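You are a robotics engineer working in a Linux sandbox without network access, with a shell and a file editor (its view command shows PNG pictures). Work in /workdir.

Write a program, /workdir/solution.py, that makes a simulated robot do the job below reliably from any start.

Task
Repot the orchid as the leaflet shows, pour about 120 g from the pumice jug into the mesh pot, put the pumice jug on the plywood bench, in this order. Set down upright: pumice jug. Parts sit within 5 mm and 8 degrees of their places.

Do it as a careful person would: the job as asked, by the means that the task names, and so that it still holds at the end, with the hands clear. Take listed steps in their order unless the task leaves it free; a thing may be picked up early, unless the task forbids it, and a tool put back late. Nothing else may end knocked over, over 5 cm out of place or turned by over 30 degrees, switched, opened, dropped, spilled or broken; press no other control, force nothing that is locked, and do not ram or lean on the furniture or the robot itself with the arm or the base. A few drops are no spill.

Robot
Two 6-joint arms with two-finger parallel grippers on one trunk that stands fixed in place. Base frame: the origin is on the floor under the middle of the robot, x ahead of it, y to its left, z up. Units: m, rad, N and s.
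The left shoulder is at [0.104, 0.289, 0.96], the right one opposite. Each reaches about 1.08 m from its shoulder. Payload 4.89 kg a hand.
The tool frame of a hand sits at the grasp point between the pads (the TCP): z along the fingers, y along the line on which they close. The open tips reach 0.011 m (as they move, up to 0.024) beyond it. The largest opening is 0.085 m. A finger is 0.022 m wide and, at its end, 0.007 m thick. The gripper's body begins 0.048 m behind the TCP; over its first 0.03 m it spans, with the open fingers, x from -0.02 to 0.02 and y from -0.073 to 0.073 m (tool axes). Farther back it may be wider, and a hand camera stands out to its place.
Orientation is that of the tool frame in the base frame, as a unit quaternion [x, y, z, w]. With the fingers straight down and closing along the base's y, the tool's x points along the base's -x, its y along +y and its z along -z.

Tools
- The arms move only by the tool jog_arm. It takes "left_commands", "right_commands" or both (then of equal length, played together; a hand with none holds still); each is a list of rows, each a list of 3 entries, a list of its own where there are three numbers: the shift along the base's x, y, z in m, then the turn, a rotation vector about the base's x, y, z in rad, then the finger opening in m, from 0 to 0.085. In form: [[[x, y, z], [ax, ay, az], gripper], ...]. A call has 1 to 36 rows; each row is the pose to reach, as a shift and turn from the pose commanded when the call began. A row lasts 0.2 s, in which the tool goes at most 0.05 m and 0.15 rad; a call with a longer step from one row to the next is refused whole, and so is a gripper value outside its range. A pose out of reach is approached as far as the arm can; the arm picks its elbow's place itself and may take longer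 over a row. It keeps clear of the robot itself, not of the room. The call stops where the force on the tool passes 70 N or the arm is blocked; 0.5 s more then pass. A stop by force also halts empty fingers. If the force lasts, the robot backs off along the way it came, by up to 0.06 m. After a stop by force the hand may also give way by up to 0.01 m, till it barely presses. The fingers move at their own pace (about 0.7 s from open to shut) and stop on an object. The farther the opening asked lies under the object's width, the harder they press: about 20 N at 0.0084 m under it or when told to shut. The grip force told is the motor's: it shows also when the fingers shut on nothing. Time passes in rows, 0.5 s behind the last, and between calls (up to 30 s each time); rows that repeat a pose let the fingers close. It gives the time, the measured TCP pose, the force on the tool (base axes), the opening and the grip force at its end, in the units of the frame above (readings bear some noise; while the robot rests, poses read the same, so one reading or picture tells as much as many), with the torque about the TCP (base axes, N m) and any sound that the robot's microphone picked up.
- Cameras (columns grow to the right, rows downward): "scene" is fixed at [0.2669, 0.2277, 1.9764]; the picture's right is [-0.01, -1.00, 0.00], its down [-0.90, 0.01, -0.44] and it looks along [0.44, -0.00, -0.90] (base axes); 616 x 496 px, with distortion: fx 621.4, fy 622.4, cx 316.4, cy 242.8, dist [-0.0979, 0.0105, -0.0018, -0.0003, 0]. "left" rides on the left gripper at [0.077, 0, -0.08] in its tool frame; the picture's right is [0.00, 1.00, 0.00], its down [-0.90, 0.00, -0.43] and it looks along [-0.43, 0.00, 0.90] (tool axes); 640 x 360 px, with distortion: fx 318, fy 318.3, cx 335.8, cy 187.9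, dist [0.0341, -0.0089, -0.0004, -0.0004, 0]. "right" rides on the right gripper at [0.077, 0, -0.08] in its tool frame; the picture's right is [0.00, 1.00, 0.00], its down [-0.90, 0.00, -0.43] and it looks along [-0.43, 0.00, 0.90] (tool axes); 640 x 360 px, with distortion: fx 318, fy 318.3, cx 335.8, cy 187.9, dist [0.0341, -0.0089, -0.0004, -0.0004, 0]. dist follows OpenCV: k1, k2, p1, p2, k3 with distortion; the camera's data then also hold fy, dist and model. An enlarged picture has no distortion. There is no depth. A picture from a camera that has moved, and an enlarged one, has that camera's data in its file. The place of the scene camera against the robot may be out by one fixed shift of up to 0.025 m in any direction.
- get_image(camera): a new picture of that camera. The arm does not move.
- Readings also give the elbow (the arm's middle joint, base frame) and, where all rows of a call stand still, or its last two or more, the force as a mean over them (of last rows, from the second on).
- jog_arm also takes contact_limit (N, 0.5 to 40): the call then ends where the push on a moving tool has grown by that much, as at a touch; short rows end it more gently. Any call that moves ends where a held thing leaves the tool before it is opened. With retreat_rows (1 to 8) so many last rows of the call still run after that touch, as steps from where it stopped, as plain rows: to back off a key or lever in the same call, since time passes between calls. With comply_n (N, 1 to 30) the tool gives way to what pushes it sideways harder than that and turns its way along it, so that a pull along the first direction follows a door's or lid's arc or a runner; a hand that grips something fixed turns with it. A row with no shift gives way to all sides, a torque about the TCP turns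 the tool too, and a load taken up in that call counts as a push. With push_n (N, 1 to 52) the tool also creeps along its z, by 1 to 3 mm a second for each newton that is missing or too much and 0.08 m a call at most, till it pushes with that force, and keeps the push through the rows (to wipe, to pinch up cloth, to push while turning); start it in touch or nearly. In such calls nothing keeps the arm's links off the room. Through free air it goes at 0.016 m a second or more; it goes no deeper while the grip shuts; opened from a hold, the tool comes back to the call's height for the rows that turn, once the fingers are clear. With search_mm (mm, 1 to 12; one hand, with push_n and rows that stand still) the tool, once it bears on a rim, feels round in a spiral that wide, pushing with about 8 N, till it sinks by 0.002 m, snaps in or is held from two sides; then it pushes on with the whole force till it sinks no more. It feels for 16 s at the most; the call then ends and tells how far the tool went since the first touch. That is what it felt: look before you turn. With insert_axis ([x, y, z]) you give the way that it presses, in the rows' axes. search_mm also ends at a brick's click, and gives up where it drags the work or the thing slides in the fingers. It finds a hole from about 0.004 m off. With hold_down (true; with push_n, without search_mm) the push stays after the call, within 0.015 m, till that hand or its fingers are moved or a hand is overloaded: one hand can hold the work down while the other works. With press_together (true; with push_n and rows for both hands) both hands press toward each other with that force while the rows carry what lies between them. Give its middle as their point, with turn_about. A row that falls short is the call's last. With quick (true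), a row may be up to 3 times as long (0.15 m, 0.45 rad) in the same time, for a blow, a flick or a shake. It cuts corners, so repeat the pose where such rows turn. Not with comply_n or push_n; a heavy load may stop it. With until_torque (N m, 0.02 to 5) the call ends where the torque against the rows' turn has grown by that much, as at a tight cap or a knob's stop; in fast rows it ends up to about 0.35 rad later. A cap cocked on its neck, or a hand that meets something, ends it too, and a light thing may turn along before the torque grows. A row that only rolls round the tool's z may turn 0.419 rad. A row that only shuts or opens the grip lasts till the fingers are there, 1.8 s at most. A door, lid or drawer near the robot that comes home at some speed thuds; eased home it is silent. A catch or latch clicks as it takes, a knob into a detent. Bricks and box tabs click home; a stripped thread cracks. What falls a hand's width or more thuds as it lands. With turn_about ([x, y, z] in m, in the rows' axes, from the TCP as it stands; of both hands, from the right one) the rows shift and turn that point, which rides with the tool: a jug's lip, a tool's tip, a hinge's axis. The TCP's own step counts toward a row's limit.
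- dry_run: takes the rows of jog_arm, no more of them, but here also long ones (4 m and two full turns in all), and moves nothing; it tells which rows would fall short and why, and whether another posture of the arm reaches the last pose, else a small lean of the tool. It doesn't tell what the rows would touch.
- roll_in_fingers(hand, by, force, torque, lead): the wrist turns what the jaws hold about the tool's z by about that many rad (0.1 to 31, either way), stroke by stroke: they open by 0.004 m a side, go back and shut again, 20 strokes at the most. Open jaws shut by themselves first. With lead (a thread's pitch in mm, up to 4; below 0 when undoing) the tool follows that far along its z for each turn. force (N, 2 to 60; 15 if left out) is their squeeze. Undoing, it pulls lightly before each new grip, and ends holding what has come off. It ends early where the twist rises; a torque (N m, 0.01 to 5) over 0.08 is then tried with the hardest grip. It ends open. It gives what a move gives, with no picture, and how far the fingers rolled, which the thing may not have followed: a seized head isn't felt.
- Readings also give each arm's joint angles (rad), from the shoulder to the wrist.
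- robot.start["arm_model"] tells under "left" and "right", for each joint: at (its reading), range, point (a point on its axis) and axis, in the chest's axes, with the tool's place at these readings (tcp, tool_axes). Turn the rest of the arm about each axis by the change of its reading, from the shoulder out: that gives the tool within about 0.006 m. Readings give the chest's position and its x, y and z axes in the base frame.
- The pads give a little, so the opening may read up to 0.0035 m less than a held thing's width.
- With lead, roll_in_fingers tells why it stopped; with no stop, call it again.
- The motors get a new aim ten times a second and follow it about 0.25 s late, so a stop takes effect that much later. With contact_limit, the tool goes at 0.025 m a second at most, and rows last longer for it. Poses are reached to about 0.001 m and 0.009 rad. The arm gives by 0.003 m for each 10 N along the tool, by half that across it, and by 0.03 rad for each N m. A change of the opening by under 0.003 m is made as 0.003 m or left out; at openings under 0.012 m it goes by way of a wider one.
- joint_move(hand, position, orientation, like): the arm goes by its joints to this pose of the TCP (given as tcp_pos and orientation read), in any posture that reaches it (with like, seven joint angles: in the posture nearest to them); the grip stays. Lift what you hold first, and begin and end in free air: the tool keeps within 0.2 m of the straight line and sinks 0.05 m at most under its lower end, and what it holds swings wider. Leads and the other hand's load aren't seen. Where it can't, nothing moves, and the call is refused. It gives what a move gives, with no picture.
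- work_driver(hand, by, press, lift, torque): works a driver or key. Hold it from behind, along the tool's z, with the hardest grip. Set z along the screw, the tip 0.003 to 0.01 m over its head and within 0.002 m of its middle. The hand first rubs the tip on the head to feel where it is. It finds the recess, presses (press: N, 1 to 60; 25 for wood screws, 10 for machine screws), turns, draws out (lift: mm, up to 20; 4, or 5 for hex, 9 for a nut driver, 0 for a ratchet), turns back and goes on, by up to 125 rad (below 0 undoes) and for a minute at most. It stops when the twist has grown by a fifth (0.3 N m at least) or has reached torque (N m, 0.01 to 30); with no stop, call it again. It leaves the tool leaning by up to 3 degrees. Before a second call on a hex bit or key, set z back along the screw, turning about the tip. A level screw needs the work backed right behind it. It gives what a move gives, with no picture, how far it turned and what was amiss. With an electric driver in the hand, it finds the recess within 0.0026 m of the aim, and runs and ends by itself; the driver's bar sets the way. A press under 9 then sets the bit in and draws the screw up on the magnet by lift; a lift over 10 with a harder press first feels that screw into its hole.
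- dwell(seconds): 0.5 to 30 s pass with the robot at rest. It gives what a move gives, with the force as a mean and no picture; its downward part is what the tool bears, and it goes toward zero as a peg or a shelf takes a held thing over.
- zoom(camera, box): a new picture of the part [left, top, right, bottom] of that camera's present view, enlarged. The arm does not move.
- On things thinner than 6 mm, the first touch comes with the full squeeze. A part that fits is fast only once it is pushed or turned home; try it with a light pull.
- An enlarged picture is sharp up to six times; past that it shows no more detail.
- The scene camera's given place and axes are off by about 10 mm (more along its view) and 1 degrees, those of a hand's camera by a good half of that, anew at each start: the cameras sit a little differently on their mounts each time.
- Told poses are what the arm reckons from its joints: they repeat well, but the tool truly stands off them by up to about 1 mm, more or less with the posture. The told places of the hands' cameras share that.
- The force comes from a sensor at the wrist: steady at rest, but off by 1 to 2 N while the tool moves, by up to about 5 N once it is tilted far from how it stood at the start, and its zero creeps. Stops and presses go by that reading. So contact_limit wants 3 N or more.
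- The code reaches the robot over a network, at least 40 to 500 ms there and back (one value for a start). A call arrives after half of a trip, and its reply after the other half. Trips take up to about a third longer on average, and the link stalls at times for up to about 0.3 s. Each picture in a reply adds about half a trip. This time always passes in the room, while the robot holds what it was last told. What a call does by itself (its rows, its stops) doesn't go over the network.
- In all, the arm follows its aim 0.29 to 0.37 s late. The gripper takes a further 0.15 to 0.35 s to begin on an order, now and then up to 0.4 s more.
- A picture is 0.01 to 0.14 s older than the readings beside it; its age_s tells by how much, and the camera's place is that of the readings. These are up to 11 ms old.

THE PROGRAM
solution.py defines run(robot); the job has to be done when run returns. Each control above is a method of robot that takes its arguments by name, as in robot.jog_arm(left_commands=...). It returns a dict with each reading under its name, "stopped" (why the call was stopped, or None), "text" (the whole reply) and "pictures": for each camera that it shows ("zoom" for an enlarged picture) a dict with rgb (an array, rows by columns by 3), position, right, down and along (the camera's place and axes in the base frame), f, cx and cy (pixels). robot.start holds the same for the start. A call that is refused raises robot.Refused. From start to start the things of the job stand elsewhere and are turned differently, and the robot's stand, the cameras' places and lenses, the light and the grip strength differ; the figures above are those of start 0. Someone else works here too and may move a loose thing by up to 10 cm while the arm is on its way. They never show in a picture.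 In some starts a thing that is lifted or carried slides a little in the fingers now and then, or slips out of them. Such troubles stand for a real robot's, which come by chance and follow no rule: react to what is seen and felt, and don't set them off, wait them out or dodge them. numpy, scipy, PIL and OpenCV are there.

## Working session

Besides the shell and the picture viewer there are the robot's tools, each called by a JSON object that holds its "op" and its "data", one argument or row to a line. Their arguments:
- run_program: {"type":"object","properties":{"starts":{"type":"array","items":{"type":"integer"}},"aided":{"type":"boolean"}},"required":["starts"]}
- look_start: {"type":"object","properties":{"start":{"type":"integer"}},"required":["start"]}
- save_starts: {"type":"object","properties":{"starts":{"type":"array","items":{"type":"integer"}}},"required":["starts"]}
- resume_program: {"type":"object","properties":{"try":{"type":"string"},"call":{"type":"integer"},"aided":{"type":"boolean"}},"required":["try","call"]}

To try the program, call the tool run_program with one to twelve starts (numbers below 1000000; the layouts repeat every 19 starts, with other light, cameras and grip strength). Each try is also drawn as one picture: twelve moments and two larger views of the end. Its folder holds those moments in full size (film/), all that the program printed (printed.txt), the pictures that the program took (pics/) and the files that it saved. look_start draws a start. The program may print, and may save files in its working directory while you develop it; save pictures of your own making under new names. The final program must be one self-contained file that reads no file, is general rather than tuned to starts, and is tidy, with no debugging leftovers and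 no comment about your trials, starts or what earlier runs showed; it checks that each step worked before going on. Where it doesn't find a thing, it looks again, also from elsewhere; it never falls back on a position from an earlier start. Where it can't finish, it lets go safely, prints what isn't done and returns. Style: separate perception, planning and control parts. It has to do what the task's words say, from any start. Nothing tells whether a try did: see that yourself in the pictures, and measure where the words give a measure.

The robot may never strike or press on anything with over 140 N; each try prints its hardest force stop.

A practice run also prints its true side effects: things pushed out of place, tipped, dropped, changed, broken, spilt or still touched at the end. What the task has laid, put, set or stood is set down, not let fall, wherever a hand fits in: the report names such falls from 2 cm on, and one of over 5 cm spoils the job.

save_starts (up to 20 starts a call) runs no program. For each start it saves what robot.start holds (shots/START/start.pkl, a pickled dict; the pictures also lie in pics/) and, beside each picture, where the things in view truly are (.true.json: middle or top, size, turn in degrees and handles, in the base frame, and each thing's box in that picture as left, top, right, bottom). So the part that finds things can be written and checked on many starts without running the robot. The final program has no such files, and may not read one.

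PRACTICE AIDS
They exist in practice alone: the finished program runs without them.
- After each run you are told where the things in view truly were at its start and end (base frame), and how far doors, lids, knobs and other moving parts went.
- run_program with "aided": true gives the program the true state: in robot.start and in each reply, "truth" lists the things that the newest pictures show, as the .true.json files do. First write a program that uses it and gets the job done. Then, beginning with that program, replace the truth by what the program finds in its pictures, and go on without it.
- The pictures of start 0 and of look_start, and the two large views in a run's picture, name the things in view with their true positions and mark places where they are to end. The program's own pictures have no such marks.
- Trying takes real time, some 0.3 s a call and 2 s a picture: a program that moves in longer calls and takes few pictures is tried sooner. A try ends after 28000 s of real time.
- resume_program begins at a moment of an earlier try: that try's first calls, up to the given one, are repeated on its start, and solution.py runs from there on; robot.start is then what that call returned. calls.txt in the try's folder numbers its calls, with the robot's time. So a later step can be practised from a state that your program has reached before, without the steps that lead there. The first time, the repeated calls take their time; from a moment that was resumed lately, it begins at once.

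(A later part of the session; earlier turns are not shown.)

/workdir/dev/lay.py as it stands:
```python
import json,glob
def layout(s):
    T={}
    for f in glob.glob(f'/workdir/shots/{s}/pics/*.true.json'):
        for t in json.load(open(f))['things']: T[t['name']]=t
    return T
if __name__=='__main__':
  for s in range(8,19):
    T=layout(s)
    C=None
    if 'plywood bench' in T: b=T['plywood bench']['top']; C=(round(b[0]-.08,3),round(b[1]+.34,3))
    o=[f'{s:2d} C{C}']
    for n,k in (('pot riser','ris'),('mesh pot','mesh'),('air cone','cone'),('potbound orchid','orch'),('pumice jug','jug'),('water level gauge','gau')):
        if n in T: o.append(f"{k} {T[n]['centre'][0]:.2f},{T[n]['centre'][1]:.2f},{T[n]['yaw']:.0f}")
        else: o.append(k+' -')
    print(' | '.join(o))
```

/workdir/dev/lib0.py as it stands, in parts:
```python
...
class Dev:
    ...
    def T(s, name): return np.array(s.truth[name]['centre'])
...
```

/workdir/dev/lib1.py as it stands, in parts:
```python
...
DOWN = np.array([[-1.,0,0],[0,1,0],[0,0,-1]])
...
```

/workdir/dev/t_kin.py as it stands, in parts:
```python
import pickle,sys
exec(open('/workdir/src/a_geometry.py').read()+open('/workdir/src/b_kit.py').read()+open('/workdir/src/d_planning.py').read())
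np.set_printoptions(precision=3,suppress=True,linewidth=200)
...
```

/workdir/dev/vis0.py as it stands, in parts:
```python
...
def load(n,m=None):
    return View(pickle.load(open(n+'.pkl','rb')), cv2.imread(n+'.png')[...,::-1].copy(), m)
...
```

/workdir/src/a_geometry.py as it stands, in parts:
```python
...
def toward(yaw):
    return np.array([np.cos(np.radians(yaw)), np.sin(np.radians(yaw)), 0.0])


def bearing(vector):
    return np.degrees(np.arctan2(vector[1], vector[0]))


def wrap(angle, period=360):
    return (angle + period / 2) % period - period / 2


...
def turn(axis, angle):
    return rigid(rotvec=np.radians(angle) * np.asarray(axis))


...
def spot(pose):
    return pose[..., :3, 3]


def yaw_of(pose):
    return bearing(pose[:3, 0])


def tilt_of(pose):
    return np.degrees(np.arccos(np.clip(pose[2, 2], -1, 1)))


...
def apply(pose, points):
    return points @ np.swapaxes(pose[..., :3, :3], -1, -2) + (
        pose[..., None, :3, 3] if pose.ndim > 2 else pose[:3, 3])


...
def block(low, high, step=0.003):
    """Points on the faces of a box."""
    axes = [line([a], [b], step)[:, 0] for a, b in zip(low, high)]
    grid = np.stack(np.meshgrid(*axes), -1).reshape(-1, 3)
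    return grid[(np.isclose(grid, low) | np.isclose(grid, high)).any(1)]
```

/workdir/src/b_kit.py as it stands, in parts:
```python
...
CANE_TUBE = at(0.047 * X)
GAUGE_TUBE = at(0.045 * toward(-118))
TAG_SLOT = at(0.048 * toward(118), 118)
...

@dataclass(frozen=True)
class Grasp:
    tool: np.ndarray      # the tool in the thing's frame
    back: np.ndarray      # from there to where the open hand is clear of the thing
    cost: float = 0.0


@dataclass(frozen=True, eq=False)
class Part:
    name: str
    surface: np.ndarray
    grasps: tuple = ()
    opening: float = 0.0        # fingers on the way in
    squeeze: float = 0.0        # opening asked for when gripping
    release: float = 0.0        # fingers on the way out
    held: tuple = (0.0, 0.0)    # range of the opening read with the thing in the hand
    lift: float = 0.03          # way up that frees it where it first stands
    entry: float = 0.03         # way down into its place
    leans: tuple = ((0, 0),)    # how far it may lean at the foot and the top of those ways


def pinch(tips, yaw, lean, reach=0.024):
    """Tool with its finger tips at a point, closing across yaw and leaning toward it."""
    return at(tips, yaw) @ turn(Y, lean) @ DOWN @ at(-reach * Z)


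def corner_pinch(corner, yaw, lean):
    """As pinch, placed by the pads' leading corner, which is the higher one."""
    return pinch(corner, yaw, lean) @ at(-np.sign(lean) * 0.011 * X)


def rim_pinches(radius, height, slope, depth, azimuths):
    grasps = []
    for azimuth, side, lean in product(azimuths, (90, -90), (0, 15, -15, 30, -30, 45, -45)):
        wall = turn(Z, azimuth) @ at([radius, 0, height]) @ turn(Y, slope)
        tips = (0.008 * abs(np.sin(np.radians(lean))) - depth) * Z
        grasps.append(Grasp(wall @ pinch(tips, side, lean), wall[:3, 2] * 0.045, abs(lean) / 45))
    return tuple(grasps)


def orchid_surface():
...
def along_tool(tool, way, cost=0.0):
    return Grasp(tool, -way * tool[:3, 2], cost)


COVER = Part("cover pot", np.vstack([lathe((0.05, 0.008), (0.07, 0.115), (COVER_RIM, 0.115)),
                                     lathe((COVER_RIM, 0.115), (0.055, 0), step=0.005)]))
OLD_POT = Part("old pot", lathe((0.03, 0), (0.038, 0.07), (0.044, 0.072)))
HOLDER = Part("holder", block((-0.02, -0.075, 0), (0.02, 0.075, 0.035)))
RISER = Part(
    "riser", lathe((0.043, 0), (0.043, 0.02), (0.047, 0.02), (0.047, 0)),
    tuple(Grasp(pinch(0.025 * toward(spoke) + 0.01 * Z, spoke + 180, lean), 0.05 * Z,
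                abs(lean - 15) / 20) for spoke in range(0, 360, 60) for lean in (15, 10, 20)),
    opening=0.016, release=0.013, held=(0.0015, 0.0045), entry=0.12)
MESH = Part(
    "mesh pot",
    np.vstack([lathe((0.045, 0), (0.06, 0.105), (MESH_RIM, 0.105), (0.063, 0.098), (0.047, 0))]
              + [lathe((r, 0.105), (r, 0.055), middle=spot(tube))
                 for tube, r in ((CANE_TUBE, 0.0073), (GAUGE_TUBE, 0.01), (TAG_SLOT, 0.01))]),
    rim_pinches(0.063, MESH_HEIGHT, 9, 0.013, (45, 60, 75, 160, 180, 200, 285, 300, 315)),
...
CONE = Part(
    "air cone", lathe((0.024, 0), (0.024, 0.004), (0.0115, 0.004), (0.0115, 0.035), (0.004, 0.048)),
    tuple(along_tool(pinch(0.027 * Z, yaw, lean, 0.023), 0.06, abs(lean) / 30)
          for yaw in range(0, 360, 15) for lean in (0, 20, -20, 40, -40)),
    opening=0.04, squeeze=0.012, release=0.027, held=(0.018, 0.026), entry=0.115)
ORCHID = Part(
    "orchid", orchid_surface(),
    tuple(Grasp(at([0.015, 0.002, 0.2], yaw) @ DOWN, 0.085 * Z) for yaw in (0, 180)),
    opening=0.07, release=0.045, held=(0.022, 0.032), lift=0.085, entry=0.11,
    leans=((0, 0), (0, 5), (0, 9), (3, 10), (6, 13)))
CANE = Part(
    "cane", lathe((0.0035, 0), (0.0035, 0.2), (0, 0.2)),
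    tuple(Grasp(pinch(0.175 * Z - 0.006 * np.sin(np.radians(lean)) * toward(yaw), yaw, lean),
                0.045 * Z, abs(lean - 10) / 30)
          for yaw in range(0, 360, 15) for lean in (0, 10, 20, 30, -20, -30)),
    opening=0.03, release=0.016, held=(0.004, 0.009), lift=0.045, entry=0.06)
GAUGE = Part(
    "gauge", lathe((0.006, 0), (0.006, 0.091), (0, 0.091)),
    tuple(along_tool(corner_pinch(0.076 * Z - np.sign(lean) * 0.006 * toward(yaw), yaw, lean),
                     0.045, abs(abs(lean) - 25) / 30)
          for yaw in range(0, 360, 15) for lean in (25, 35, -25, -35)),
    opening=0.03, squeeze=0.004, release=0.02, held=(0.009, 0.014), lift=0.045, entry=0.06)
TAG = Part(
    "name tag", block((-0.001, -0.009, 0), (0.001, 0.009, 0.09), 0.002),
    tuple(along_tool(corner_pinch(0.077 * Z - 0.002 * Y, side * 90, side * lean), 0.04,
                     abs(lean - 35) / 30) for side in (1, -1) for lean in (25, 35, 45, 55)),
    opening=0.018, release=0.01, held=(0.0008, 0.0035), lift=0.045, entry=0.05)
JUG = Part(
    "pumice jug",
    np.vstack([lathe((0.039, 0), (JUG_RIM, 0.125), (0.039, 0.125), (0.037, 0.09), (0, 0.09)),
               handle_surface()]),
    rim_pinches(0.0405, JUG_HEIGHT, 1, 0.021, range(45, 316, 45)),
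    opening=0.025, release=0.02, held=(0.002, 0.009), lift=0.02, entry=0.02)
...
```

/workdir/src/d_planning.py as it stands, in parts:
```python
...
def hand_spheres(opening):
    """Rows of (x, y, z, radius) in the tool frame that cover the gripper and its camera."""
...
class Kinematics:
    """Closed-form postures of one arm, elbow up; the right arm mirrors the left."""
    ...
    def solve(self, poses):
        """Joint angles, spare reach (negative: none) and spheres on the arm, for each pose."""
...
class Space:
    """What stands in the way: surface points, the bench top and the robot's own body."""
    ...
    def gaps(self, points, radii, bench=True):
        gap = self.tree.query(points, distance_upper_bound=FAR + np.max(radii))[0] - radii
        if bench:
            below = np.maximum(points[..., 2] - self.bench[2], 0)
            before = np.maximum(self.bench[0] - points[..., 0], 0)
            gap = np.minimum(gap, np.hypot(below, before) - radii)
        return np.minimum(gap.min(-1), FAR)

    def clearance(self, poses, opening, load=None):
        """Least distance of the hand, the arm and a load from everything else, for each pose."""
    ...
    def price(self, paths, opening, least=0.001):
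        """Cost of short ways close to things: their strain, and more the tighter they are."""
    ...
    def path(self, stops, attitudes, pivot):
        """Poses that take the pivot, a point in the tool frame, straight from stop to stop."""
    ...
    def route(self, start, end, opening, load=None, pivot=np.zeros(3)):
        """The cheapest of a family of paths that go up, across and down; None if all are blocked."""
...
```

```bash
cd /workdir; for r in runs/01[1-6]*; do echo "--- $r"; wc -l $r/printed.txt; head -c 1500 $r/printed.txt; done
```

```text
--- runs/011_start10
12 runs/011_start10/printed.txt
rest z [-0.56 -0.5  -0.53 -0.55 -0.51 -0.52 -0.53 -0.52 -0.55 -0.55] sd [0.0242 0.0196 0.0189] sd diff [0.0175 0.0309 0.0292]
fingers z [-0.5  -0.52 -0.46 -0.47 -0.46 -0.43 -0.45 -0.43 -0.5  -0.46] sd [0.0293 0.0259 0.0286] sd diff [0.0221 0.0281 0.0369]
z0.0005 z [-0.14 -0.53  0.09  0.   -0.37 -0.52 -0.15 -0.3   0.01 -0.72] sd [0.3679 0.1922 0.256 ] sd diff [0.4383 0.339  0.4021]
z0.002 z [-0.68 -0.79 -0.14  0.41 -0.48 -0.82 -0.56  1.   -0.07 -0.99] sd [0.2109 0.3296 0.5918] sd diff [0.2504 0.4796 0.8251]
z0.01 z [-0.38  0.34 -0.43  0.37  0.56 -0.66 -0.34  0.06  0.79 -0.55] sd [0.3208 0.3777 0.4869] sd diff [0.5485 0.4899 0.8072]
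z0.045 z [-0.3  -0.57 -0.8  -0.6  -0.28  0.03  0.04  0.03 -0.45  0.11] sd [0.2365 0.4584 0.3054] sd diff [0.3211 0.5614 0.3144]
slow 10mm z [-0.21 -0.73 -0.47  0.37 -0.39 -0.86 -0.53 -0.78 -0.09 -0.2 ] sd [0.1844 0.4855 0.3537] sd diff [0.3065 0.5818 0.5272]
r0.005 z [-0.22 -0.13 -0.15 -0.12 -0.16 -0.14 -0.17 -0.23 -0.23 -0.21] sd [0.0192 0.0143 0.0405] sd diff [0.0291 0.0179 0.0425]
r0.03 z [-0.57 -1.12 -0.87 -0.66 -1.09 -0.67 -0.17 -0.54 -0.71 -0.83] sd [0.2883 0.2949 0.2636] sd diff [0.3822 0.3056 0.3641]
r0.14 z [-0.64 -0.27 -0.7  -0.96 -0.6  -1.04 -0.33 -0.54 -0.64 -1.06] sd [0.4326 0.3933 0.2593] sd diff [0.5358 0.5632 0.3983]
slow r.14 z [-0.44 -0.71 -0.54 -0.01 -0.71 -0.19 -0.9  -0.88 -0.36 -1.04] sd [0.3748 0.2876 0.3137] sd diff [0.5612 0.4062 0.5099]
[0. 0. 0.] [ 1.  -0.5  0. ] [ 1.  -0.5  0. ] [ 1.  -0.5  0. ] [ 2.2  0.4 -0.1] [2.2 0.4 0--- runs/012_start10
40 runs/012_start10/printed.txt
pre 62.6 [0.5629, 0.0449, 0.9448] F [-2.69, -0.2, 0.94] T [0.1, -0.11, 0.19] w 0.04 0.1 []
 t 62.6 p [0.5629, 0.0449, 0.9448] q [0.15, 0.805, -0.104, 0.565] F [-2.6, -0.4, 0.3] T [0.1, -0.11, 0.19] w 0.04 0.1 J [0.461, 0.609, 0.0, 2.239, 4.072, 1.66, 0.03]
in 68.0 [0.6151, 0.0242, 0.8247] F [-3.18, -0.45, -0.05] T [0.07, -0.19, 0.23] w 0.04 0.1 []
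 t 68.0 p [0.6151, 0.0242, 0.8247] q [0.149, 0.805, -0.103, 0.565] F [-3.1, -0.6, -0.2] T [0.07, -0.19, 0.23] w 0.04 0.1 J [0.45, 0.97, 0.0, 2.016, 4.21, 1.651, 0.026]
grip 70.2 [0.6151, 0.0242, 0.8247] F [-3.21, -0.46, 0.02] T [0.08, -0.16, 0.22] w 0.0104 44.3 []
lift 71.7 [0.6159, 0.0238, 0.825] F [-3.06, -0.96, -2.12] T [0.13, 0.01, 0.24] w 0.0104 43.7 []
   TRUTH pumice jug [0.667, 0.005, 0.803] 159.0 0 [0.74, 0.866]
lift 73.2 [0.6158, 0.0251, 0.8282] F [-2.33, -0.81, -2.52] T [0.15, -0.06, 0.27] w 0.0104 44.2 []
   TRUTH pumice jug [0.667, 0.006, 0.806] 159.0 0 [0.743, 0.869]
lift 74.7 [0.6158, 0.0241, 0.8297] F [-2.91, -0.78, -2.63] T [0.14, 0.01, 0.2] w 0.0104 43.9 []
   TRUTH pumice jug [0.666, 0.005, 0.807] 159.0 0 [0.744, 0.87]
lift 76.2 [0.6155, 0.0245, 0.8344] F [-2.31, -0.51, -2.71] T [0.13, -0.02, 0.19] w 0.0104 43.7 []
   TRUTH pumice jug [0.666, 0.005, 0.813] 159.0 0 [0.75, 0.875]
 81.7 [0.6152, 0.0244, 0.8283] F [-2.43, -0.48, -0.13] T [0.09, -0.09, 0.15] w 0.0196 0.0 []
WEIGHT 2.7399999999999998
   TRUTH pumice jug [0.664, 0.006, 0.803] 159.0 0 [0.74, 0.865]
grip 87.3 [0.6152, 0.0244, 0.8245] F [-2.18, -0.28, 0.59]--- runs/013_start10
16 runs/013_start10/printed.txt
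r0.002 z [-1.06  0.09 -0.69 -0.5  -0.36 -0.19 -0.66 -0.46 -0.28 -0.52 -0.3 ] sd diff [0.6141 0.7121 0.4855] span [0.0006 0.0002 0.0001]
r0.004 z [-0.34 -0.95 -0.25 -0.66 -0.43 -0.84 -0.02 -1.05 -0.48 -0.37 -0.94] sd diff [0.5091 0.2566 0.6009] span [0.0004 0.0005 0.0005]
r0.006 z [-0.92 -0.6  -0.14 -0.88 -1.21 -0.73 -1.26 -0.17 -0.76 -0.3  -0.26] sd diff [0.6204 0.5358 0.5646] span [0.0007 0.0008 0.0007]
r0.008 z [-0.28 -0.68 -0.62 -0.66 -1.13 -1.6  -0.17 -1.18 -0.69 -0.38 -0.64] sd diff [0.3443 0.5725 0.6374] span [0.0006 0.0005 0.0006]
r0.011 z [-0.64 -0.89 -0.52 -0.94 -0.56 -1.01 -1.41 -0.97 -1.4  -0.93 -0.34] sd diff [0.6042 0.3749 0.4268] span [0.0006 0.0007 0.0003]
x0.0001 z [-0.29 -0.03 -0.07 -0.07 -0.59 -0.7  -0.73 -1.09 -0.63 -0.59 -0.32] sd diff [0.4594 0.3733 0.2772] span [0.0043 0.001  0.0004]
x0.0002 z [-0.32 -0.6  -0.67 -0.72 -0.97 -0.5  -0.64 -1.3  -0.75 -0.89 -0.5 ] sd diff [0.4776 0.4656 0.3599] span [0.007  0.0006 0.0003]
x0.0003 z [-0.52 -0.51 -0.85 -0.4  -0.83 -0.52 -0.26 -0.22 -0.46 -0.65 -0.9 ] sd diff [0.3756 0.4809 0.2846] span [0.0121 0.001  0.0008]
x0.0004 z [-0.89 -0.62 -0.69 -0.95 -0.57 -0.63 -0.23 -0.07 -0.54 -0.52 -0.46] sd diff [0.3648 0.5421 0.2618] span [0.0153 0.0004 0.0003]
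x0.0006 z [-0.45 -0.82 -1.05 -0.79 -0.82 -0.19 -0.81 -0.36 -1.   -0.63 -1.03] sd diff [0.4296 0.5747 0.4376] span [0.0237 0.0011 0.0006]
2.1 [0.0217 0.0254 0.0252] [ 0.0005 -0.0022 -0.0012]
4.2 [0.0297 0.0348 0.0332] [ 0.0012 -0.0048 -0.0026]
10.5 [0.0505 0.0537 0.0438] [--- runs/014_start10
16 runs/014_start10/printed.txt
dF 2.17 dT [-0.08 -0.13 -0.07] dp [ 0.   0.  -0.1] dcam [ 0.2  0.3 -1.1] rot [-2.8404 -8.0374 -0.0043] [0.45, 0.963, 0.0, 2.019, 4.208, 1.651, 0.026]
dF 3.02 dT [ 0.04 -0.07  0.15] dp [ 0.  -0.2  1.1] dcam [ 0.2 -0.3  1.4] rot [ 0.4412  0.0174 -0.4726] [0.45, 0.962, 0.0, 2.025, 4.208, 1.651, 0.026]
dF 3.3 dT [-0.03 -0.01 -0.1 ] dp [0.  0.  0.8] dcam [ 0.2  0.  -0.2] rot [-2.5435 -8.3262 -0.307 ] [0.447, 0.962, 0.0, 2.035, 4.225, 1.641, 0.021]
dF 3.03 dT [-0.08 -0.07 -0.19] dp [-1.   0.4  0.6] dcam [-0.5  0.2 -0.3] rot [-2.9766 -8.3393 -0.392 ] [0.454, 0.96, 0.0, 2.044, 4.225, 1.655, 0.026]
dF 2.55 dT [-0.01 -0.12  0.11] dp [ 0.   0.  -0.1] dcam [ 0.2 -0.2 -1.1] rot [-2.545  -8.5228 -0.3154] [0.454, 0.96, 0.0, 2.051, 4.238, 1.656, 0.024]
dF 2.07 dT [-0.04 -0.22  0.13] dp [-0.2  0.1  1. ] dcam [-0.1  0.1  1. ] rot [-0.1187  0.1325 -0.1816] [0.454, 0.953, 0.0, 2.065, 4.241, 1.655, 0.024]
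dF 2.92 dT [-0.04 -0.14  0.03] dp [ 0.   0.  -0.1] dcam [ 0.3 -0.2 -0.8] rot [-2.3484 -7.991  -0.115 ] [0.454, 0.96, 0.0, 2.066, 4.255, 1.656, 0.023]
dF 2.17 dT [-0.08 -0.21  0.02] dp [-0.1  0.   0.8] dcam [0.4 0.1 0. ] rot [-2.6851 -8.4751  0.1864] [0.452, 0.953, 0.0, 2.082, 4.259, 1.649, 0.03]
ret [ 0.3  0.5 -0.8] [ 2.825  -6.4155 -1.4084]
ret [ 0.3  0.7 -1. ] [ 3.1846 -7.9129  0.3084]
ret [ 0.1  0.8 -0.8] [ 1.688  -4.332  -1.0951]
ret [ 0.1  0.9 -0.1] [ 3.2812 -2.2325 -1.3864]
ret [0.  1.1 0. ] [ 4.3183 -0.3045 -1.3856]
ret [-0.2  0.1  0.5] [ 5.1328 -1.2451  0.7423]
ret [ 0.   0.1 -0.3] [ 3.2--- runs/015_start10
27 runs/015_start10/printed.txt
x told [0.2  0.11] seen [0.46 0.34] [0.6513, 0.0781, 0.9047] [0.281, 0.763, 0.0, 1.073, 1.407, 1.445, 0.255] [-0.12, -0.11, -0.88]
x told [ 0.29 -0.85] seen [ 0.78 -0.63] [0.6521, 0.0778, 0.9046] [0.281, 0.764, 0.0, 1.068, 1.403, 1.445, 0.255] [-0.35, -0.08, -0.82]
x told [ 0.3  -0.85] seen [ 0.77 -0.63] [0.6521, 0.0778, 0.9046] [0.281, 0.764, 0.0, 1.068, 1.403, 1.445, 0.255] [-0.39, -0.07, -0.87]
x told [ 0.29 -0.85] seen [ 0.78 -0.62] [0.6521, 0.0778, 0.9046] [0.281, 0.764, 0.0, 1.068, 1.403, 1.445, 0.255] [-0.41, -0.06, -0.8]
x told [ 0.3  -0.85] seen [ 0.77 -0.63] [0.6521, 0.0778, 0.9046] [0.281, 0.764, 0.0, 1.068, 1.403, 1.445, 0.255] [-0.39, -0.01, -0.87]
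x told [ 0.58 -1.75] seen [ 1.09 -1.56] [0.6529, 0.0775, 0.9046] [0.281, 0.768, 0.0, 1.065, 1.401, 1.445, 0.255] [-0.62, -0.13, -0.46]
x told [ 0.59 -1.75] seen [ 1.1  -1.57] [0.6529, 0.0775, 0.9046] [0.281, 0.768, 0.0, 1.065, 1.401, 1.445, 0.255] [-0.64, -0.12, -0.45]
x told [-0.22 -2.1 ] seen [ 0.18 -1.9 ] [0.6534, 0.0785, 0.9049] [0.279, 0.768, 0.0, 1.065, 1.401, 1.445, 0.253] [-0.84, -0.04, -0.84]
x told [ 0.04 -3.12] seen [ 0.5  -2.83] [0.6542, 0.0782, 0.9047] [0.279, 0.77, 0.0, 1.059, 1.4, 1.445, 0.253] [-0.62, -0.15, -1.35]
y told [0. 0.] seen [0.02 0.02] [0.6542, 0.0782, 0.9047] [0.279, 0.77, 0.0, 1.059, 1.4, 1.445, 0.253] [-0.62, -0.16, -1.37]
y told [0. 0.] seen [0.01 0.02] [0.6542, 0.0782, 0.9047] [0.279, 0.77, 0.0, 1.059, 1.4, 1.445, 0.253] [-0.62, -0.14, -1.35]
y told [-1.13  0.69] seen [-1.24  0.62] [0.65--- runs/016_start10
12 runs/016_start10/printed.txt
W 1.95 lift 2.0 [0.  0.  0.3] [-4. -7.  1.] dxy [-0.01  0.45] [0.666, 0.005, 0.803]
W 2.49 lift 2.0 [0.1 0.  0.4] [0. 0. 0.] dxy [-0.03  0.33] [0.665, 0.006, 0.803]
W 2.57 lift 2.1 [-0.1  0.  -0.1] [-5. -9. -2.] dxy [0.3  1.06] [0.664, 0.006, 0.803]
W 2.21 lift 1.9 [0.  0.1 0.9] [-3. -8. -1.] dxy [ 0.   -0.38] [0.663, 0.007, 0.803]
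W 2.61 lift 2.6 [0. 0. 0.] [0. 0. 0.] dxy [0.22 0.11] [0.661, 0.007, 0.803]
W 2.35 lift 2.2 [ 0.   0.1 -0.1] [-3. -8. -1.] dxy [-0.44 -0.68] [0.661, 0.008, 0.803]
W 3.01 lift 2.1 [-0.8  0.4  0.4] [0. 0. 0.] dxy [ 0.82 -0.92] [0.659, 0.008, 0.803]
W 1.63 lift 2.1 [0.1 0.  0.4] [ -2. -10.  -3.] dxy [ 0.01 -0.1 ] [0.658, 0.009, 0.803]
W 2.35 lift 2.1 [-0.3  0.2  0. ] [ -3. -10.  -1.] dxy [-0.34 -0.03] [0.657, 0.009, 0.803]
W 2.98 lift 2.0 [0. 0. 0.] [0. 0. 0.] dxy [ 0.51 -0.23] [0.657, 0.01, 0.803]
W 2.32 lift 2.1 [0. 0. 0.] [-4. -7.  0.] dxy [-0.37  0.52] [0.656, 0.01, 0.803]
W 2.58 lift 2.4 [-0.3 -1.   0.1] [0. 0. 0.] dxy [ 0.18 -0.03] [0.655, 0.01, 0.803]
```

```bash
cd /workdir; python3 - <<'E'
import pickle,numpy as np
st=pickle.load(open('shots/10/start.pkl','rb'))
print(np.round(st['arm_model']['left']['range'],2).tolist()); print([k for k in st])
E
cat dev/e16.py; cat dev/e7.py; python3 dev/lay.py
```

```text
[[-2.97, 2.97], [-1.66, 1.95], [0.0, 0.0], [0.03, 2.86], [-1.15, 4.76], [-2.97, 2.97], [-3.05, 3.05]]
['stopped', 'text', 'time', 'left_tcp_pos', 'left_orientation', 'left_wrist_force', 'left_wrist_torque', 'left_grip_width', 'left_finger_force', 'left_joint angles', 'left_elbow', 'right_tcp_pos', 'right_orientation', 'right_wrist_force', 'right_wrist_torque', 'right_grip_width', 'right_finger_force', 'right_joint angles', 'right_elbow', 'chest position', 'chest axes', 'pictures', 'arm_model']
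def run(robot):
    a=A(robot); b=A(robot,'right'); p,R=a.pose(); az=-21
    J=np.array([0.666,0.005,0.74])-0.019*u(159)
    lip=R.T@(J+u(az)*0.042+Z*0.125-p); top=R.T@(J+Z*0.125-p)
    Q=np.array([0.665,0.20,0.883])
    def pose(t,h=0,roll=0):
        Rj=Ry(t); c=Q+Z*h-Rj@[0.042,0,0]; Rt=Rj@Rz(roll-az)@R; return c-Rt@top,Rt
    a.go(p+Z*0.15); a.go(*pose(0,0.12)); a.go(*pose(60,0.05))
    M=Q+np.array([-0.06,0,0.05])
    pb,Rb=look(M,M+np.array([-0.02,-0.25,0.02]),[0,0,-1]); print(pb,Rb[:,2])
    b.go([0.5,-0.25,1.15],Rz(60)@DOWN); b.go(pb,Rb); print(b.last['right_joint angles'])
    def side(name):
        c=robot.zoom(camera='right',box=[216,120,456,255])['pictures']['zoom']; pickle.dump((c,a.pose(),top),open(name+'.pkl','wb')); cv2.imwrite(name+'.png',c['rgb'][...,::-1])
    a.go(*pose(80,0.01)); side('s0'); r0=0; k=0
    for t in (85,90,92,94,96,96,96,96,96,96,96,96,96,96,96):
        r1=30*(-1)**k; k+=1
        a.jog([pose(t,0,r) for r in np.linspace(r0,r1,11)[1:]]+[pose(t,0,r1)]*2); r0=r1
        side(f's{k}'); a.shot(f'p{k}',Q-Z*0.03,0.16)
    a.go(*pose(75,0.02)); a.go(*pose(0,0.12))
def run(robot):
    d = Dev(robot); L='left'
    d.move('right', [0.45,-0.45,1.2])
    def weigh(tag):
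        r=d.upd(robot.dwell(seconds=2)); print('W',tag,r['time'],r['left_mean force'],r['left_wrist_torque'],r['left_grip_width'])
    t=d.see('pumice jug'); yaw=t['yaw']; c=np.array(t['centre'])-0.019*u(yaw); c[2]=0.74
    print(c,yaw)
    a=yaw+180
    k=min((-90,90,270,-270),key=lambda k:abs(a+k-(-20-yaw+160)/2*0))
    p=c+u(a)*0.0405+Z*0.127
    R=Rz(a+k)@DOWN
    d.go(L,p+Z*0.2,R,g=0.025); weigh('e high'); d.go(L,p+Z*0.05); weigh('e'); d.go(L,p+Z*0.2); weigh('e high'); d.go(L,p+Z*0.05); weigh('e')
    d.go(L,p,contact_limit=4,tag='down'); d.shut(L,0); d.go(L,p+Z*0.05); weigh('full'); d.see('pumice jug'); d.go(L,p+Z*0.2); weigh('full high'); d.go(L,p+Z*0.05); weigh('full')
    turn=(160-yaw+180)%360-180
    print('turn',turn,a+k)
    J=np.array([0.68,0.0,0.74]); q=J+u(a+turn)*0.0405+Z*0.127
    d.go(L,p+Z*0.17); d.go(L,q+Z*0.17,Rz(turn)@R); weigh('turned'); d.go(L,q+Z*0.02); d.go(L,q-Z*0.005,contact_limit=5,tag='set'); d.shut(L,0.025); d.go(L,q+Z*0.15); d.see('pumice jug')
 8 CNone | ris 0.50,0.01,-35 | mesh 0.71,-0.07,175 | cone 0.48,0.23,-15 | orch 0.76,0.45,-80 | jug 0.69,0.07,-1 | gau 0.54,0.35,-90
 9 CNone | ris 0.50,0.10,-126 | mesh 0.70,-0.13,71 | cone 0.46,0.23,88 | orch 0.72,0.37,-97 | jug 0.51,-0.16,167 | gau 0.54,0.30,-90
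10 C(0.78, 0.211) | ris 0.62,0.08,-89 | mesh 0.82,0.03,90 | cone 0.55,0.40,-74 | orch 0.72,0.42,-73 | jug 0.63,-0.06,73 | gau 0.64,0.35,-90
11 C(0.78, 0.161) | ris 0.65,-0.01,52 | mesh 0.80,0.00,-4 | cone 0.62,0.16,55 | orch 0.74,0.39,-122 | jug 0.62,-0.14,177 | gau 0.64,0.30,-90
12 C(0.88, 0.161) | ris 0.70,0.03,-34 | mesh 0.86,-0.01,-172 | cone 0.79,0.28,96 | orch 0.96,0.36,-88 | jug 0.72,-0.14,-85 | gau 0.73,0.30,-90
13 C(0.78, 0.161) | ris 0.58,0.08,-85 | mesh 0.81,-0.10,19 | cone 0.66,0.18,-51 | orch 0.84,0.35,-75 | jug 0.62,-0.15,-13 | gau 0.64,0.30,-90
14 C(0.83, 0.211) | ris 0.67,0.07,-65 | mesh 0.88,0.02,-90 | cone 0.67,0.18,46 | orch 0.85,0.41,-87 | jug 0.69,-0.08,88 | gau 0.69,0.35,-90
15 C(0.83, 0.261) | ris 0.68,0.23,-95 | mesh 0.85,0.06,105 | cone 0.74,0.43,47 | orch 0.83,0.50,-99 | jug 0.68,-0.04,-150 | gau 0.69,0.40,-90
16 C(0.73, 0.161) | ris 0.60,0.01,-8 | mesh 0.76,-0.06,92 | cone 0.56,0.14,42 | orch 0.73,0.39,-119 | jug 0.57,-0.15,-130 | gau 0.58,0.30,-90
17 C(0.73, 0.161) | ris 0.57,0.08,-126 | mesh 0.89,-0.05,168 | cone 0.75,-0.11,18 | orch 0.70,0.37,-112 | jug 0.56,-0.14,31 | gau 0.58,0.30,-90
18 C(0.88, 0.161) | ris 0.72,0.07,-176 | mesh 0.96,-0.05,-156 | cone 0.66,0.38,-28 | orch 0.83,0.38,-71 | jug 0.78,-0.06,88 | gau 0.73,0.30,-90
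```

```bash
cd /workdir; python3 - <<'E'
import re
k=open('src/b_kit.py').read()
k=k.replace('''    grasps: tuple = ()
''','''    grasps: tuple = ()
    period: int = 360           # it is the same after a turn by this much
''')
k=k.replace('''    tuple(Grasp(pinch(0.025 * toward(spoke) + 0.01 * Z, spoke + 180, lean), 0.05 * Z,
                abs(lean - 15) / 20) for spoke in range(0, 360, 60) for lean in (15, 10, 20)),
    opening''','''    tuple(Grasp(pinch([0.025, 0, 0.01], 180, lean), 0.05 * Z, abs(lean - 15) / 20)
          for lean in (15, 10, 20)),
    period=60, opening''')
k=k.replace('''    tuple(along_tool(pinch(0.027 * Z, yaw, lean, 0.023), 0.06, abs(lean) / 30)
          for yaw in range(0, 360, 15) for lean in (0, 20, -20, 40, -40)),
    opening''','''    tuple(along_tool(pinch(0.027 * Z, 0, lean, 0.023), 0.06, abs(lean) / 30)
          for lean in (0, 20, -20, 40, -40)),
    period=15, opening''')
k=k.replace('''    tuple(Grasp(pinch(0.175 * Z - 0.006 * np.sin(np.radians(lean)) * toward(yaw), yaw, lean),
                0.045 * Z, abs(lean - 10) / 30)
          for yaw in range(0, 360, 15) for lean in (0, 10, 20, 30, -20, -30)),
    opening''','''    tuple(Grasp(pinch([-0.006 * np.sin(np.radians(lean)), 0, 0.175], 0, lean), 0.045 * Z,
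                abs(lean) / 30) for lean in (0, 10, 20, 30, -10, -20, -30)),
    period=15, opening''')
k=k.replace('''    tuple(along_tool(corner_pinch(0.076 * Z - np.sign(lean) * 0.006 * toward(yaw), yaw, lean),
                     0.045, abs(abs(lean) - 25) / 30)
          for yaw in range(0, 360, 15) for lean in (25, 35, -25, -35)),
    opening''','''    tuple(along_tool(corner_pinch([-0.006 * np.sign(lean), 0, 0.076], 0, lean), 0.045,
                     abs(abs(lean) - 25) / 30) for lean in (25, 35, -25, -35)),
    period=15, opening''')
open('src/b_kit.py','w').write(k)
p=open('src/d_planning.py').read()
i=p.index('@dataclass\nclass Transfer'); 
p=p[:i]+'''@dataclass
class Transfer:
    """Tool poses for moving a thing: in to the grip, up, down into its place, and away."""
    held: np.ndarray      # the thing in the tool frame
    goal: np.ndarray
    approach: np.ndarray
    lift: np.ndarray
    entry: np.ndarray
    retreat: np.ndarray


def upward(pose, height, lean, base):
    """Poses of a thing that rises from pose, leaning more and more toward the arm's base."""
    axis = np.cross(Z, toward(bearing(base - spot(pose))))
    return np.array([at(spot(pose) + height * part * Z)
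                     @ turn(axis, lean[0] + (lean[1] - lean[0]) * part) @ at(-spot(pose)) @ pose
                     for part in np.linspace(0, 1, 7)])


def plan_end(space, part, grasps, pose, height, opening):
    """For each turn and grasp of a thing at pose: the cost, the hand's way out, and its way up."""
    turns = np.array([turn(Z, angle) for angle in range(0, 360, part.period)])
    backs = turns[:, None, None] @ np.array(
        [[at(grasp.back * share) @ grasp.tool for share in np.linspace(0, 1, 5)] for grasp in grasps])
    itself = Space(space.arm, space.bench, [apply(pose, part.surface)])
    best = np.full(backs.shape[:2], np.inf)
    outs, ups = np.zeros(backs.shape), np.zeros(best.shape + (7, 4, 4))
    for lean in part.leans:
        rising = upward(pose, height, lean, space.arm.base)
        out, up = rising[0] @ backs, rising @ backs[:, :, :1]
        cost = space.price(out, opening) + space.price(up, part.held[1]) + sum(lean) / 8
        able = np.isfinite(cost)
        if able.any():
            cost[able] += np.where(itself.clearance(out[able], opening).min(-1) < -0.004, np.inf, 0)
        better = cost < best
        best[better], outs[better], ups[better] = cost[better], out[better], up[better]
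    return best, outs, ups


def plan_transfers(space, part, pose, goals, grasps, lift, entry):
    """Yields ways to move a thing to one of the (pose, cost) goals, the cheapest first."""
    taking, approaches, lifts = plan_end(space, part, grasps, pose, lift, part.opening)
    taking += [grasp.cost for grasp in grasps]
    able = np.flatnonzero(np.isfinite(taking).any(0))
    found = []
    for goal, extra in goals if len(able) else ():
        placing, retreats, entries = plan_end(space, part, [grasps[k] for k in able], goal, entry,
                                              part.release)
        for first, (last, column) in product(range(len(taking)), np.argwhere(np.isfinite(placing))):
            k, spin = able[column], (last - first) * part.period
            swing = abs(wrap(yaw_of(goal) + spin - yaw_of(pose)))
            found.append((taking[first, k] + placing[last, column] + extra + swing / 300, first, k,
                          goal @ turn(Z, spin), entries[last, column], retreats[last, column]))
    for cost, first, k, goal, up, out in sorted(found, key=lambda row: row[0]):
        if np.isfinite(cost):
            yield Transfer(inv(turn(Z, first * part.period) @ grasps[k].tool), goal,
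                           approaches[first, k][::-1], lifts[first, k], up[::-1], out)


def load_points(part, held):
    """A sparse cover of a held thing, in the tool frame."""
    _, first = np.unique(np.round(part.surface / 0.012), axis=0, return_index=True)
    return apply(held, part.surface[first])
'''
open('src/d_planning.py','w').write(p)
E
cat > dev/world0.py <<'E'
import sys,json,glob,pickle,time
sys.path.insert(0,'/workdir/dev')
from lay import layout
np.set_printoptions(precision=3,suppress=True,linewidth=200)
TRUTH={RISER:'pot riser',MESH:'mesh pot',CONE:'air cone',ORCHID:'potbound orchid',CANE:'green cane',GAUGE:'water level gauge',TAG:'yellow name tag',JUG:'pumice jug'}
def true_pose(part,t):
    c=np.array(t['centre']); c[2]=t['foot_top_z'][0]; y=t['yaw']
    if part is JUG: c=c-0.019*toward(y)
    if part is ORCHID: c=c+0.0043*toward(y)-0.004*Z
    if part is MESH: y+=90
    if part is TAG: y-=90
    return at(c,y)
def true_world(T):
    W={p:true_pose(p,T[n]) for p,n in TRUTH.items() if n in T}
    g=spot(W[GAUGE]); C=np.array([round(g[0]+0.145,2),round(g[1]-0.14-0.001,2)+0.001,0.74])
    W[COVER]=at(C); W[HOLDER]=at(C+[-0.145,0.14,0])
    if ORCHID in W: W[OLD_POT]=at(np.r_[spot(W[ORCHID])[:2],0.74])
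    return W,np.array([C[0]-0.265,0,0.74]),block(C+[-0.2,-0.7,0],C+[0.1,-0.385,0.125],0.01)
E
cat > dev/t_plan.py <<'E'
exec(''.join(open(f'/workdir/{f}.py').read() for f in ('src/a_geometry','src/b_kit','src/d_planning','dev/world0')))
for s in map(int,sys.argv[1:]):
    st=pickle.load(open(f'/workdir/shots/{s}/start.pkl','rb')); K=Kinematics(st,'left'); T=layout(s)
    if len([n for n in TRUTH.values() if n in T])<8: print(s,'missing',[n for n in TRUTH.values() if n not in T]); continue
    W,bench,cl=true_world(T); C=W[COVER]; M=C@at(0.028*Z); print('start',s,spot(C))
    for part,goals in ((RISER,[C@at(0.008*Z,90)]),(MESH,[M]),(CONE,[M@at(0.004*Z,-62)]),(ORCHID,[M@at(0.004*Z,-90)]),(CANE,[M@CANE_TUBE@at(0.052*Z)]),(GAUGE,[M@GAUGE_TUBE@at(0.057*Z)]),(TAG,[M@TAG_SLOT@at(0.067*Z)])):
        t=time.time(); sp=Space(K,bench,[cl]+[apply(P,p.surface) for p,P in W.items() if p is not part])
        pl=next(plan_transfers(sp,part,W[part],[(g,0) for g in goals],part.grasps,part.lift,part.entry),None); t1=time.time()-t
        if pl is None: print('  ',part.name,'NO PLAN'); W[part]=goals[0]; continue
        r=sp.route(pl.lift[-1],pl.entry[0],part.held[1],load_points(part,pl.held),spot(pl.held))
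        print('  ',part.name,'tool yaw/tilt %.0f/%.0f -> %.0f/%.0f'%(yaw_of(pl.lift[0]@DOWN),180-tilt_of(pl.lift[0]),yaw_of(pl.entry[-1]@DOWN),180-tilt_of(pl.entry[-1])),'gaps %.1f %.1f'%(sp.clearance(pl.approach,part.opening).min()*1000,sp.clearance(pl.retreat,part.release).min()*1000),'route',None if r is None else (len(r),round(r[:,2,3].max(),3)),'%.1fs %.1fs'%(t1,time.time()-t-t1))
        W[part]=pl.goal
E
python3 dev/t_plan.py 10 0 12 9
```

```text
start 10 [0.78  0.211 0.74 ]
   riser tool yaw/tilt -29/15 -> -30/15 gaps 7.8 1.7 route (28, np.float64(0.931)) 0.2s 0.1s
   mesh pot tool yaw/tilt -165/9 -> 15/9 gaps 15.0 3.3 route (55, np.float64(1.028)) 0.3s 0.2s
   air cone tool yaw/tilt -59/0 -> -62/0 gaps 27.8 1.1 route (40, np.float64(0.997)) 1.1s 0.2s
   orchid tool yaw/tilt -73/0 -> -90/0 gaps 30.0 30.0 route (25, np.float64(1.112)) 0.1s 0.1s
   cane tool yaw/tilt 0/0 -> 0/0 gaps 30.0 15.1 route None 0.3s 0.1s
   gauge tool yaw/tilt -0/25 -> 0/25 gaps 15.6 2.6 route (29, np.float64(1.008)) 0.6s 0.1s
   name tag tool yaw/tilt 90/35 -> 28/35 gaps 20.7 3.8 route (29, np.float64(0.977)) 0.2s 0.1s
start 0 [0.88  0.261 0.74 ]
   riser NO PLAN
   mesh pot tool yaw/tilt 127/46 -> 101/46 gaps 30.0 2.5 route (36, np.float64(1.018)) 0.1s 0.1s
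   air cone tool yaw/tilt -63/0 -> -62/0 gaps 23.5 1.1 route (25, np.float64(0.967)) 1.7s 0.1s
   orchid tool yaw/tilt -89/0 -> -90/0 gaps 30.0 30.0 route (23, np.float64(1.112)) 0.1s 0.1s
   cane tool yaw/tilt -15/10 -> -15/10 gaps 30.0 10.4 route None 0.2s 0.1s
   gauge tool yaw/tilt -0/25 -> 0/25 gaps 15.6 2.6 route (29, np.float64(1.008)) 0.5s 0.1s
   name tag tool yaw/tilt -90/35 -> -152/35 gaps 20.7 3.8 route (29, np.float64(0.977)) 0.2s 0.1s
start 12 [0.88  0.161 0.74 ]
   riser tool yaw/tilt -154/10 -> -150/10 gaps 8.5 2.0 route (28, np.float64(0.932)) 0.4s 0.1s
   mesh pot tool yaw/tilt -152/9 -> -70/9 gaps 28.6 3.3 route (35, np.float64(1.021)) 0.2s 0.1s
   air cone tool yaw/tilt -24/0 -> -62/0 gaps 16.1 1.1 route (28, np.float64(0.967)) 0.8s 0.4s
   orchid NO PLAN
   cane tool yaw/tilt -30/20 -> -30/20 gaps 30.0 5.0 route None 0.2s 0.1s
   gauge tool yaw/tilt -0/25 -> 0/25 gaps 15.6 2.6 route (29, np.float64(1.008)) 0.5s 0.1s
   name tag tool yaw/tilt -90/35 -> -152/35 gaps 20.7 3.8 route (29, np.float64(0.977)) 0.2s 0.1s
start 9 [0.68  0.161 0.74 ]
   riser tool yaw/tilt -6/10 -> -30/10 gaps 8.5 2.0 route (27, np.float64(0.932)) 0.3s 0.1s
   mesh pot tool yaw/tilt 176/9 -> 15/9 gaps 30.0 3.3 route (62, np.float64(1.029)) 0.4s 0.6s
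   air cone tool yaw/tilt 118/0 -> 118/0 gaps 17.4 1.1 route (30, np.float64(0.967)) 1.5s 0.1s
   orchid tool yaw/tilt -97/0 -> -90/0 gaps 30.0 30.0 route (25, np.float64(1.112)) 0.1s 0.1s
   cane tool yaw/tilt 0/0 -> 0/0 gaps 30.0 15.1 route None 0.4s 0.1s
   gauge tool yaw/tilt -0/25 -> 0/25 gaps 15.6 2.6 route (29, np.float64(1.008)) 0.7s 0.1s
   name tag tool yaw/tilt -90/35 -> -152/35 gaps 20.7 3.8 route (29, np.float64(0.977)) 0.2s 0.1s
```

```bash
cd /workdir; cat > dev/t_dbg.py <<'E'
exec(''.join(open(f'/workdir/{f}.py').read() for f in ('src/a_geometry','src/b_kit','src/d_planning','dev/world0')))
def why(sp,poses,op):
    h=hand_spheres(op); j,spare,arm=sp.arm.solve(poses)
    return 'spare %.3f hand %.3f arm %.3f all %.3f'%(spare.min(),sp.gaps(apply(poses,h[:,:3]),h[:,3]).min(),sp.gaps(arm,0.06).min(),sp.clearance(poses,op).min()), j[0].round(2)
st=pickle.load(open(f'/workdir/shots/0/start.pkl','rb')); K=Kinematics(st,'left'); W,bench,cl=true_world(layout(0)); C=W[COVER]
print(K.upper,K.lower,K.offset,K.wrist,K.hand)
sp=Space(K,bench,[cl]+[apply(P,p.surface) for p,P in W.items() if p is not RISER])
for a in range(0,360,60):
    for g in RISER.grasps[:2]: print(a,why(sp,upward(C@at(0.008*Z,90+a),0.12,(0,0),K.base)@g.tool,0.013))
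W,bench,cl=true_world(layout(12)); C=W[COVER]
sp=Space(K,bench,[cl]+[apply(P,p.surface) for p,P in W.items() if p is not ORCHID])
for lean in ORCHID.leans:
    for g in ORCHID.grasps[:1]:
        up=upward(W[ORCHID],0.085,lean,K.base)
        print(lean,why(sp,up@g.tool,0.03),why(sp,up[:1]@at(g.back)@g.tool,0.07))
E
python3 dev/t_dbg.py
```

```text
0.4250350678734208 0.39200438742130134 0.13397426999999998 0.09993533000000003 0.24202682000000003
0 ('spare 0.054 hand 0.002 arm -0.016 all -0.016', array([ 0.08,  1.06,  0.9 ,  1.94,  1.83, -1.48]))
0 ('spare 0.058 hand 0.002 arm -0.015 all -0.015', array([ 0.06,  1.04,  0.92,  1.96,  1.75, -1.51]))
60 ('spare 0.015 hand 0.002 arm -0.001 all -0.001', array([ 0.05,  1.15,  0.66,  1.58,  1.69, -0.46]))
60 ('spare 0.038 hand 0.002 arm -0.005 all -0.005', array([ 0.04,  1.08,  0.82,  1.74,  1.65, -0.48]))
120 ('spare 0.023 hand 0.002 arm -0.008 all -0.008', array([0.  , 1.13, 0.72, 1.62, 1.44, 0.51]))
120 ('spare 0.042 hand 0.002 arm -0.008 all -0.008', array([0.02, 1.07, 0.84, 1.76, 1.48, 0.53]))
180 ('spare 0.071 hand 0.002 arm -0.021 all -0.021', array([-0.02,  1.02,  0.99,  2.  ,  1.31,  1.55]))
180 ('spare 0.066 hand 0.002 arm -0.018 all -0.018', array([0.  , 1.02, 0.97, 1.99, 1.4 , 1.58]))
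240 ('spare 0.074 hand 0.002 arm -0.006 all -0.006', array([0.  , 0.97, 1.15, 2.35, 1.44, 2.64]))
240 ('spare 0.072 hand 0.002 arm -0.015 all -0.015', array([0.02, 1.  , 1.05, 2.21, 1.49, 2.64]))
300 ('spare 0.086 hand 0.002 arm -0.006 all -0.006', array([ 0.06,  0.99,  1.11,  2.32,  1.71, -2.57]))
300 ('spare 0.080 hand 0.002 arm -0.015 all -0.015', array([ 0.04,  1.01,  1.03,  2.19,  1.66, -2.58]))
(0, 0) ('spare -0.048 hand 0.030 arm 0.030 all 0.030', array([-0.06,  1.3 ,  0.  ,  1.3 ,  1.57, -1.59])) ('spare -0.048 hand 0.030 arm 0.030 all 0.030', array([-0.06,  1.2 ,  0.  ,  1.2 ,  1.57, -1.59]))
(0, 5) ('spare -0.022 hand 0.030 arm 0.030 all 0.030', array([-0.06,  1.3 ,  0.  ,  1.3 ,  1.57, -1.59])) ('spare -0.048 hand 0.030 arm 0.030 all 0.030', array([-0.06,  1.2 ,  0.  ,  1.2 ,  1.57, -1.59]))
(0, 9) ('spare -0.022 hand 0.030 arm 0.030 all 0.030', array([-0.06,  1.3 ,  0.  ,  1.3 ,  1.57, -1.59])) ('spare -0.048 hand 0.030 arm 0.030 all 0.030', array([-0.06,  1.2 ,  0.  ,  1.2 ,  1.57, -1.59]))
(3, 10) ('spare 0.002 hand 0.030 arm 0.030 all 0.030', array([-0.06,  1.15,  0.32,  1.52,  1.56, -1.6 ])) ('spare -0.020 hand 0.030 arm 0.030 all 0.030', array([-0.06,  1.2 ,  0.  ,  1.25,  1.56, -1.6 ]))
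(6, 13) ('spare 0.026 hand 0.030 arm 0.030 all 0.030', array([-0.07,  1.02,  0.58,  1.71,  1.56, -1.6 ])) ('spare 0.008 hand 0.030 arm 0.030 all 0.030', array([-0.07,  1.01,  0.39,  1.5 ,  1.56, -1.6 ]))
```

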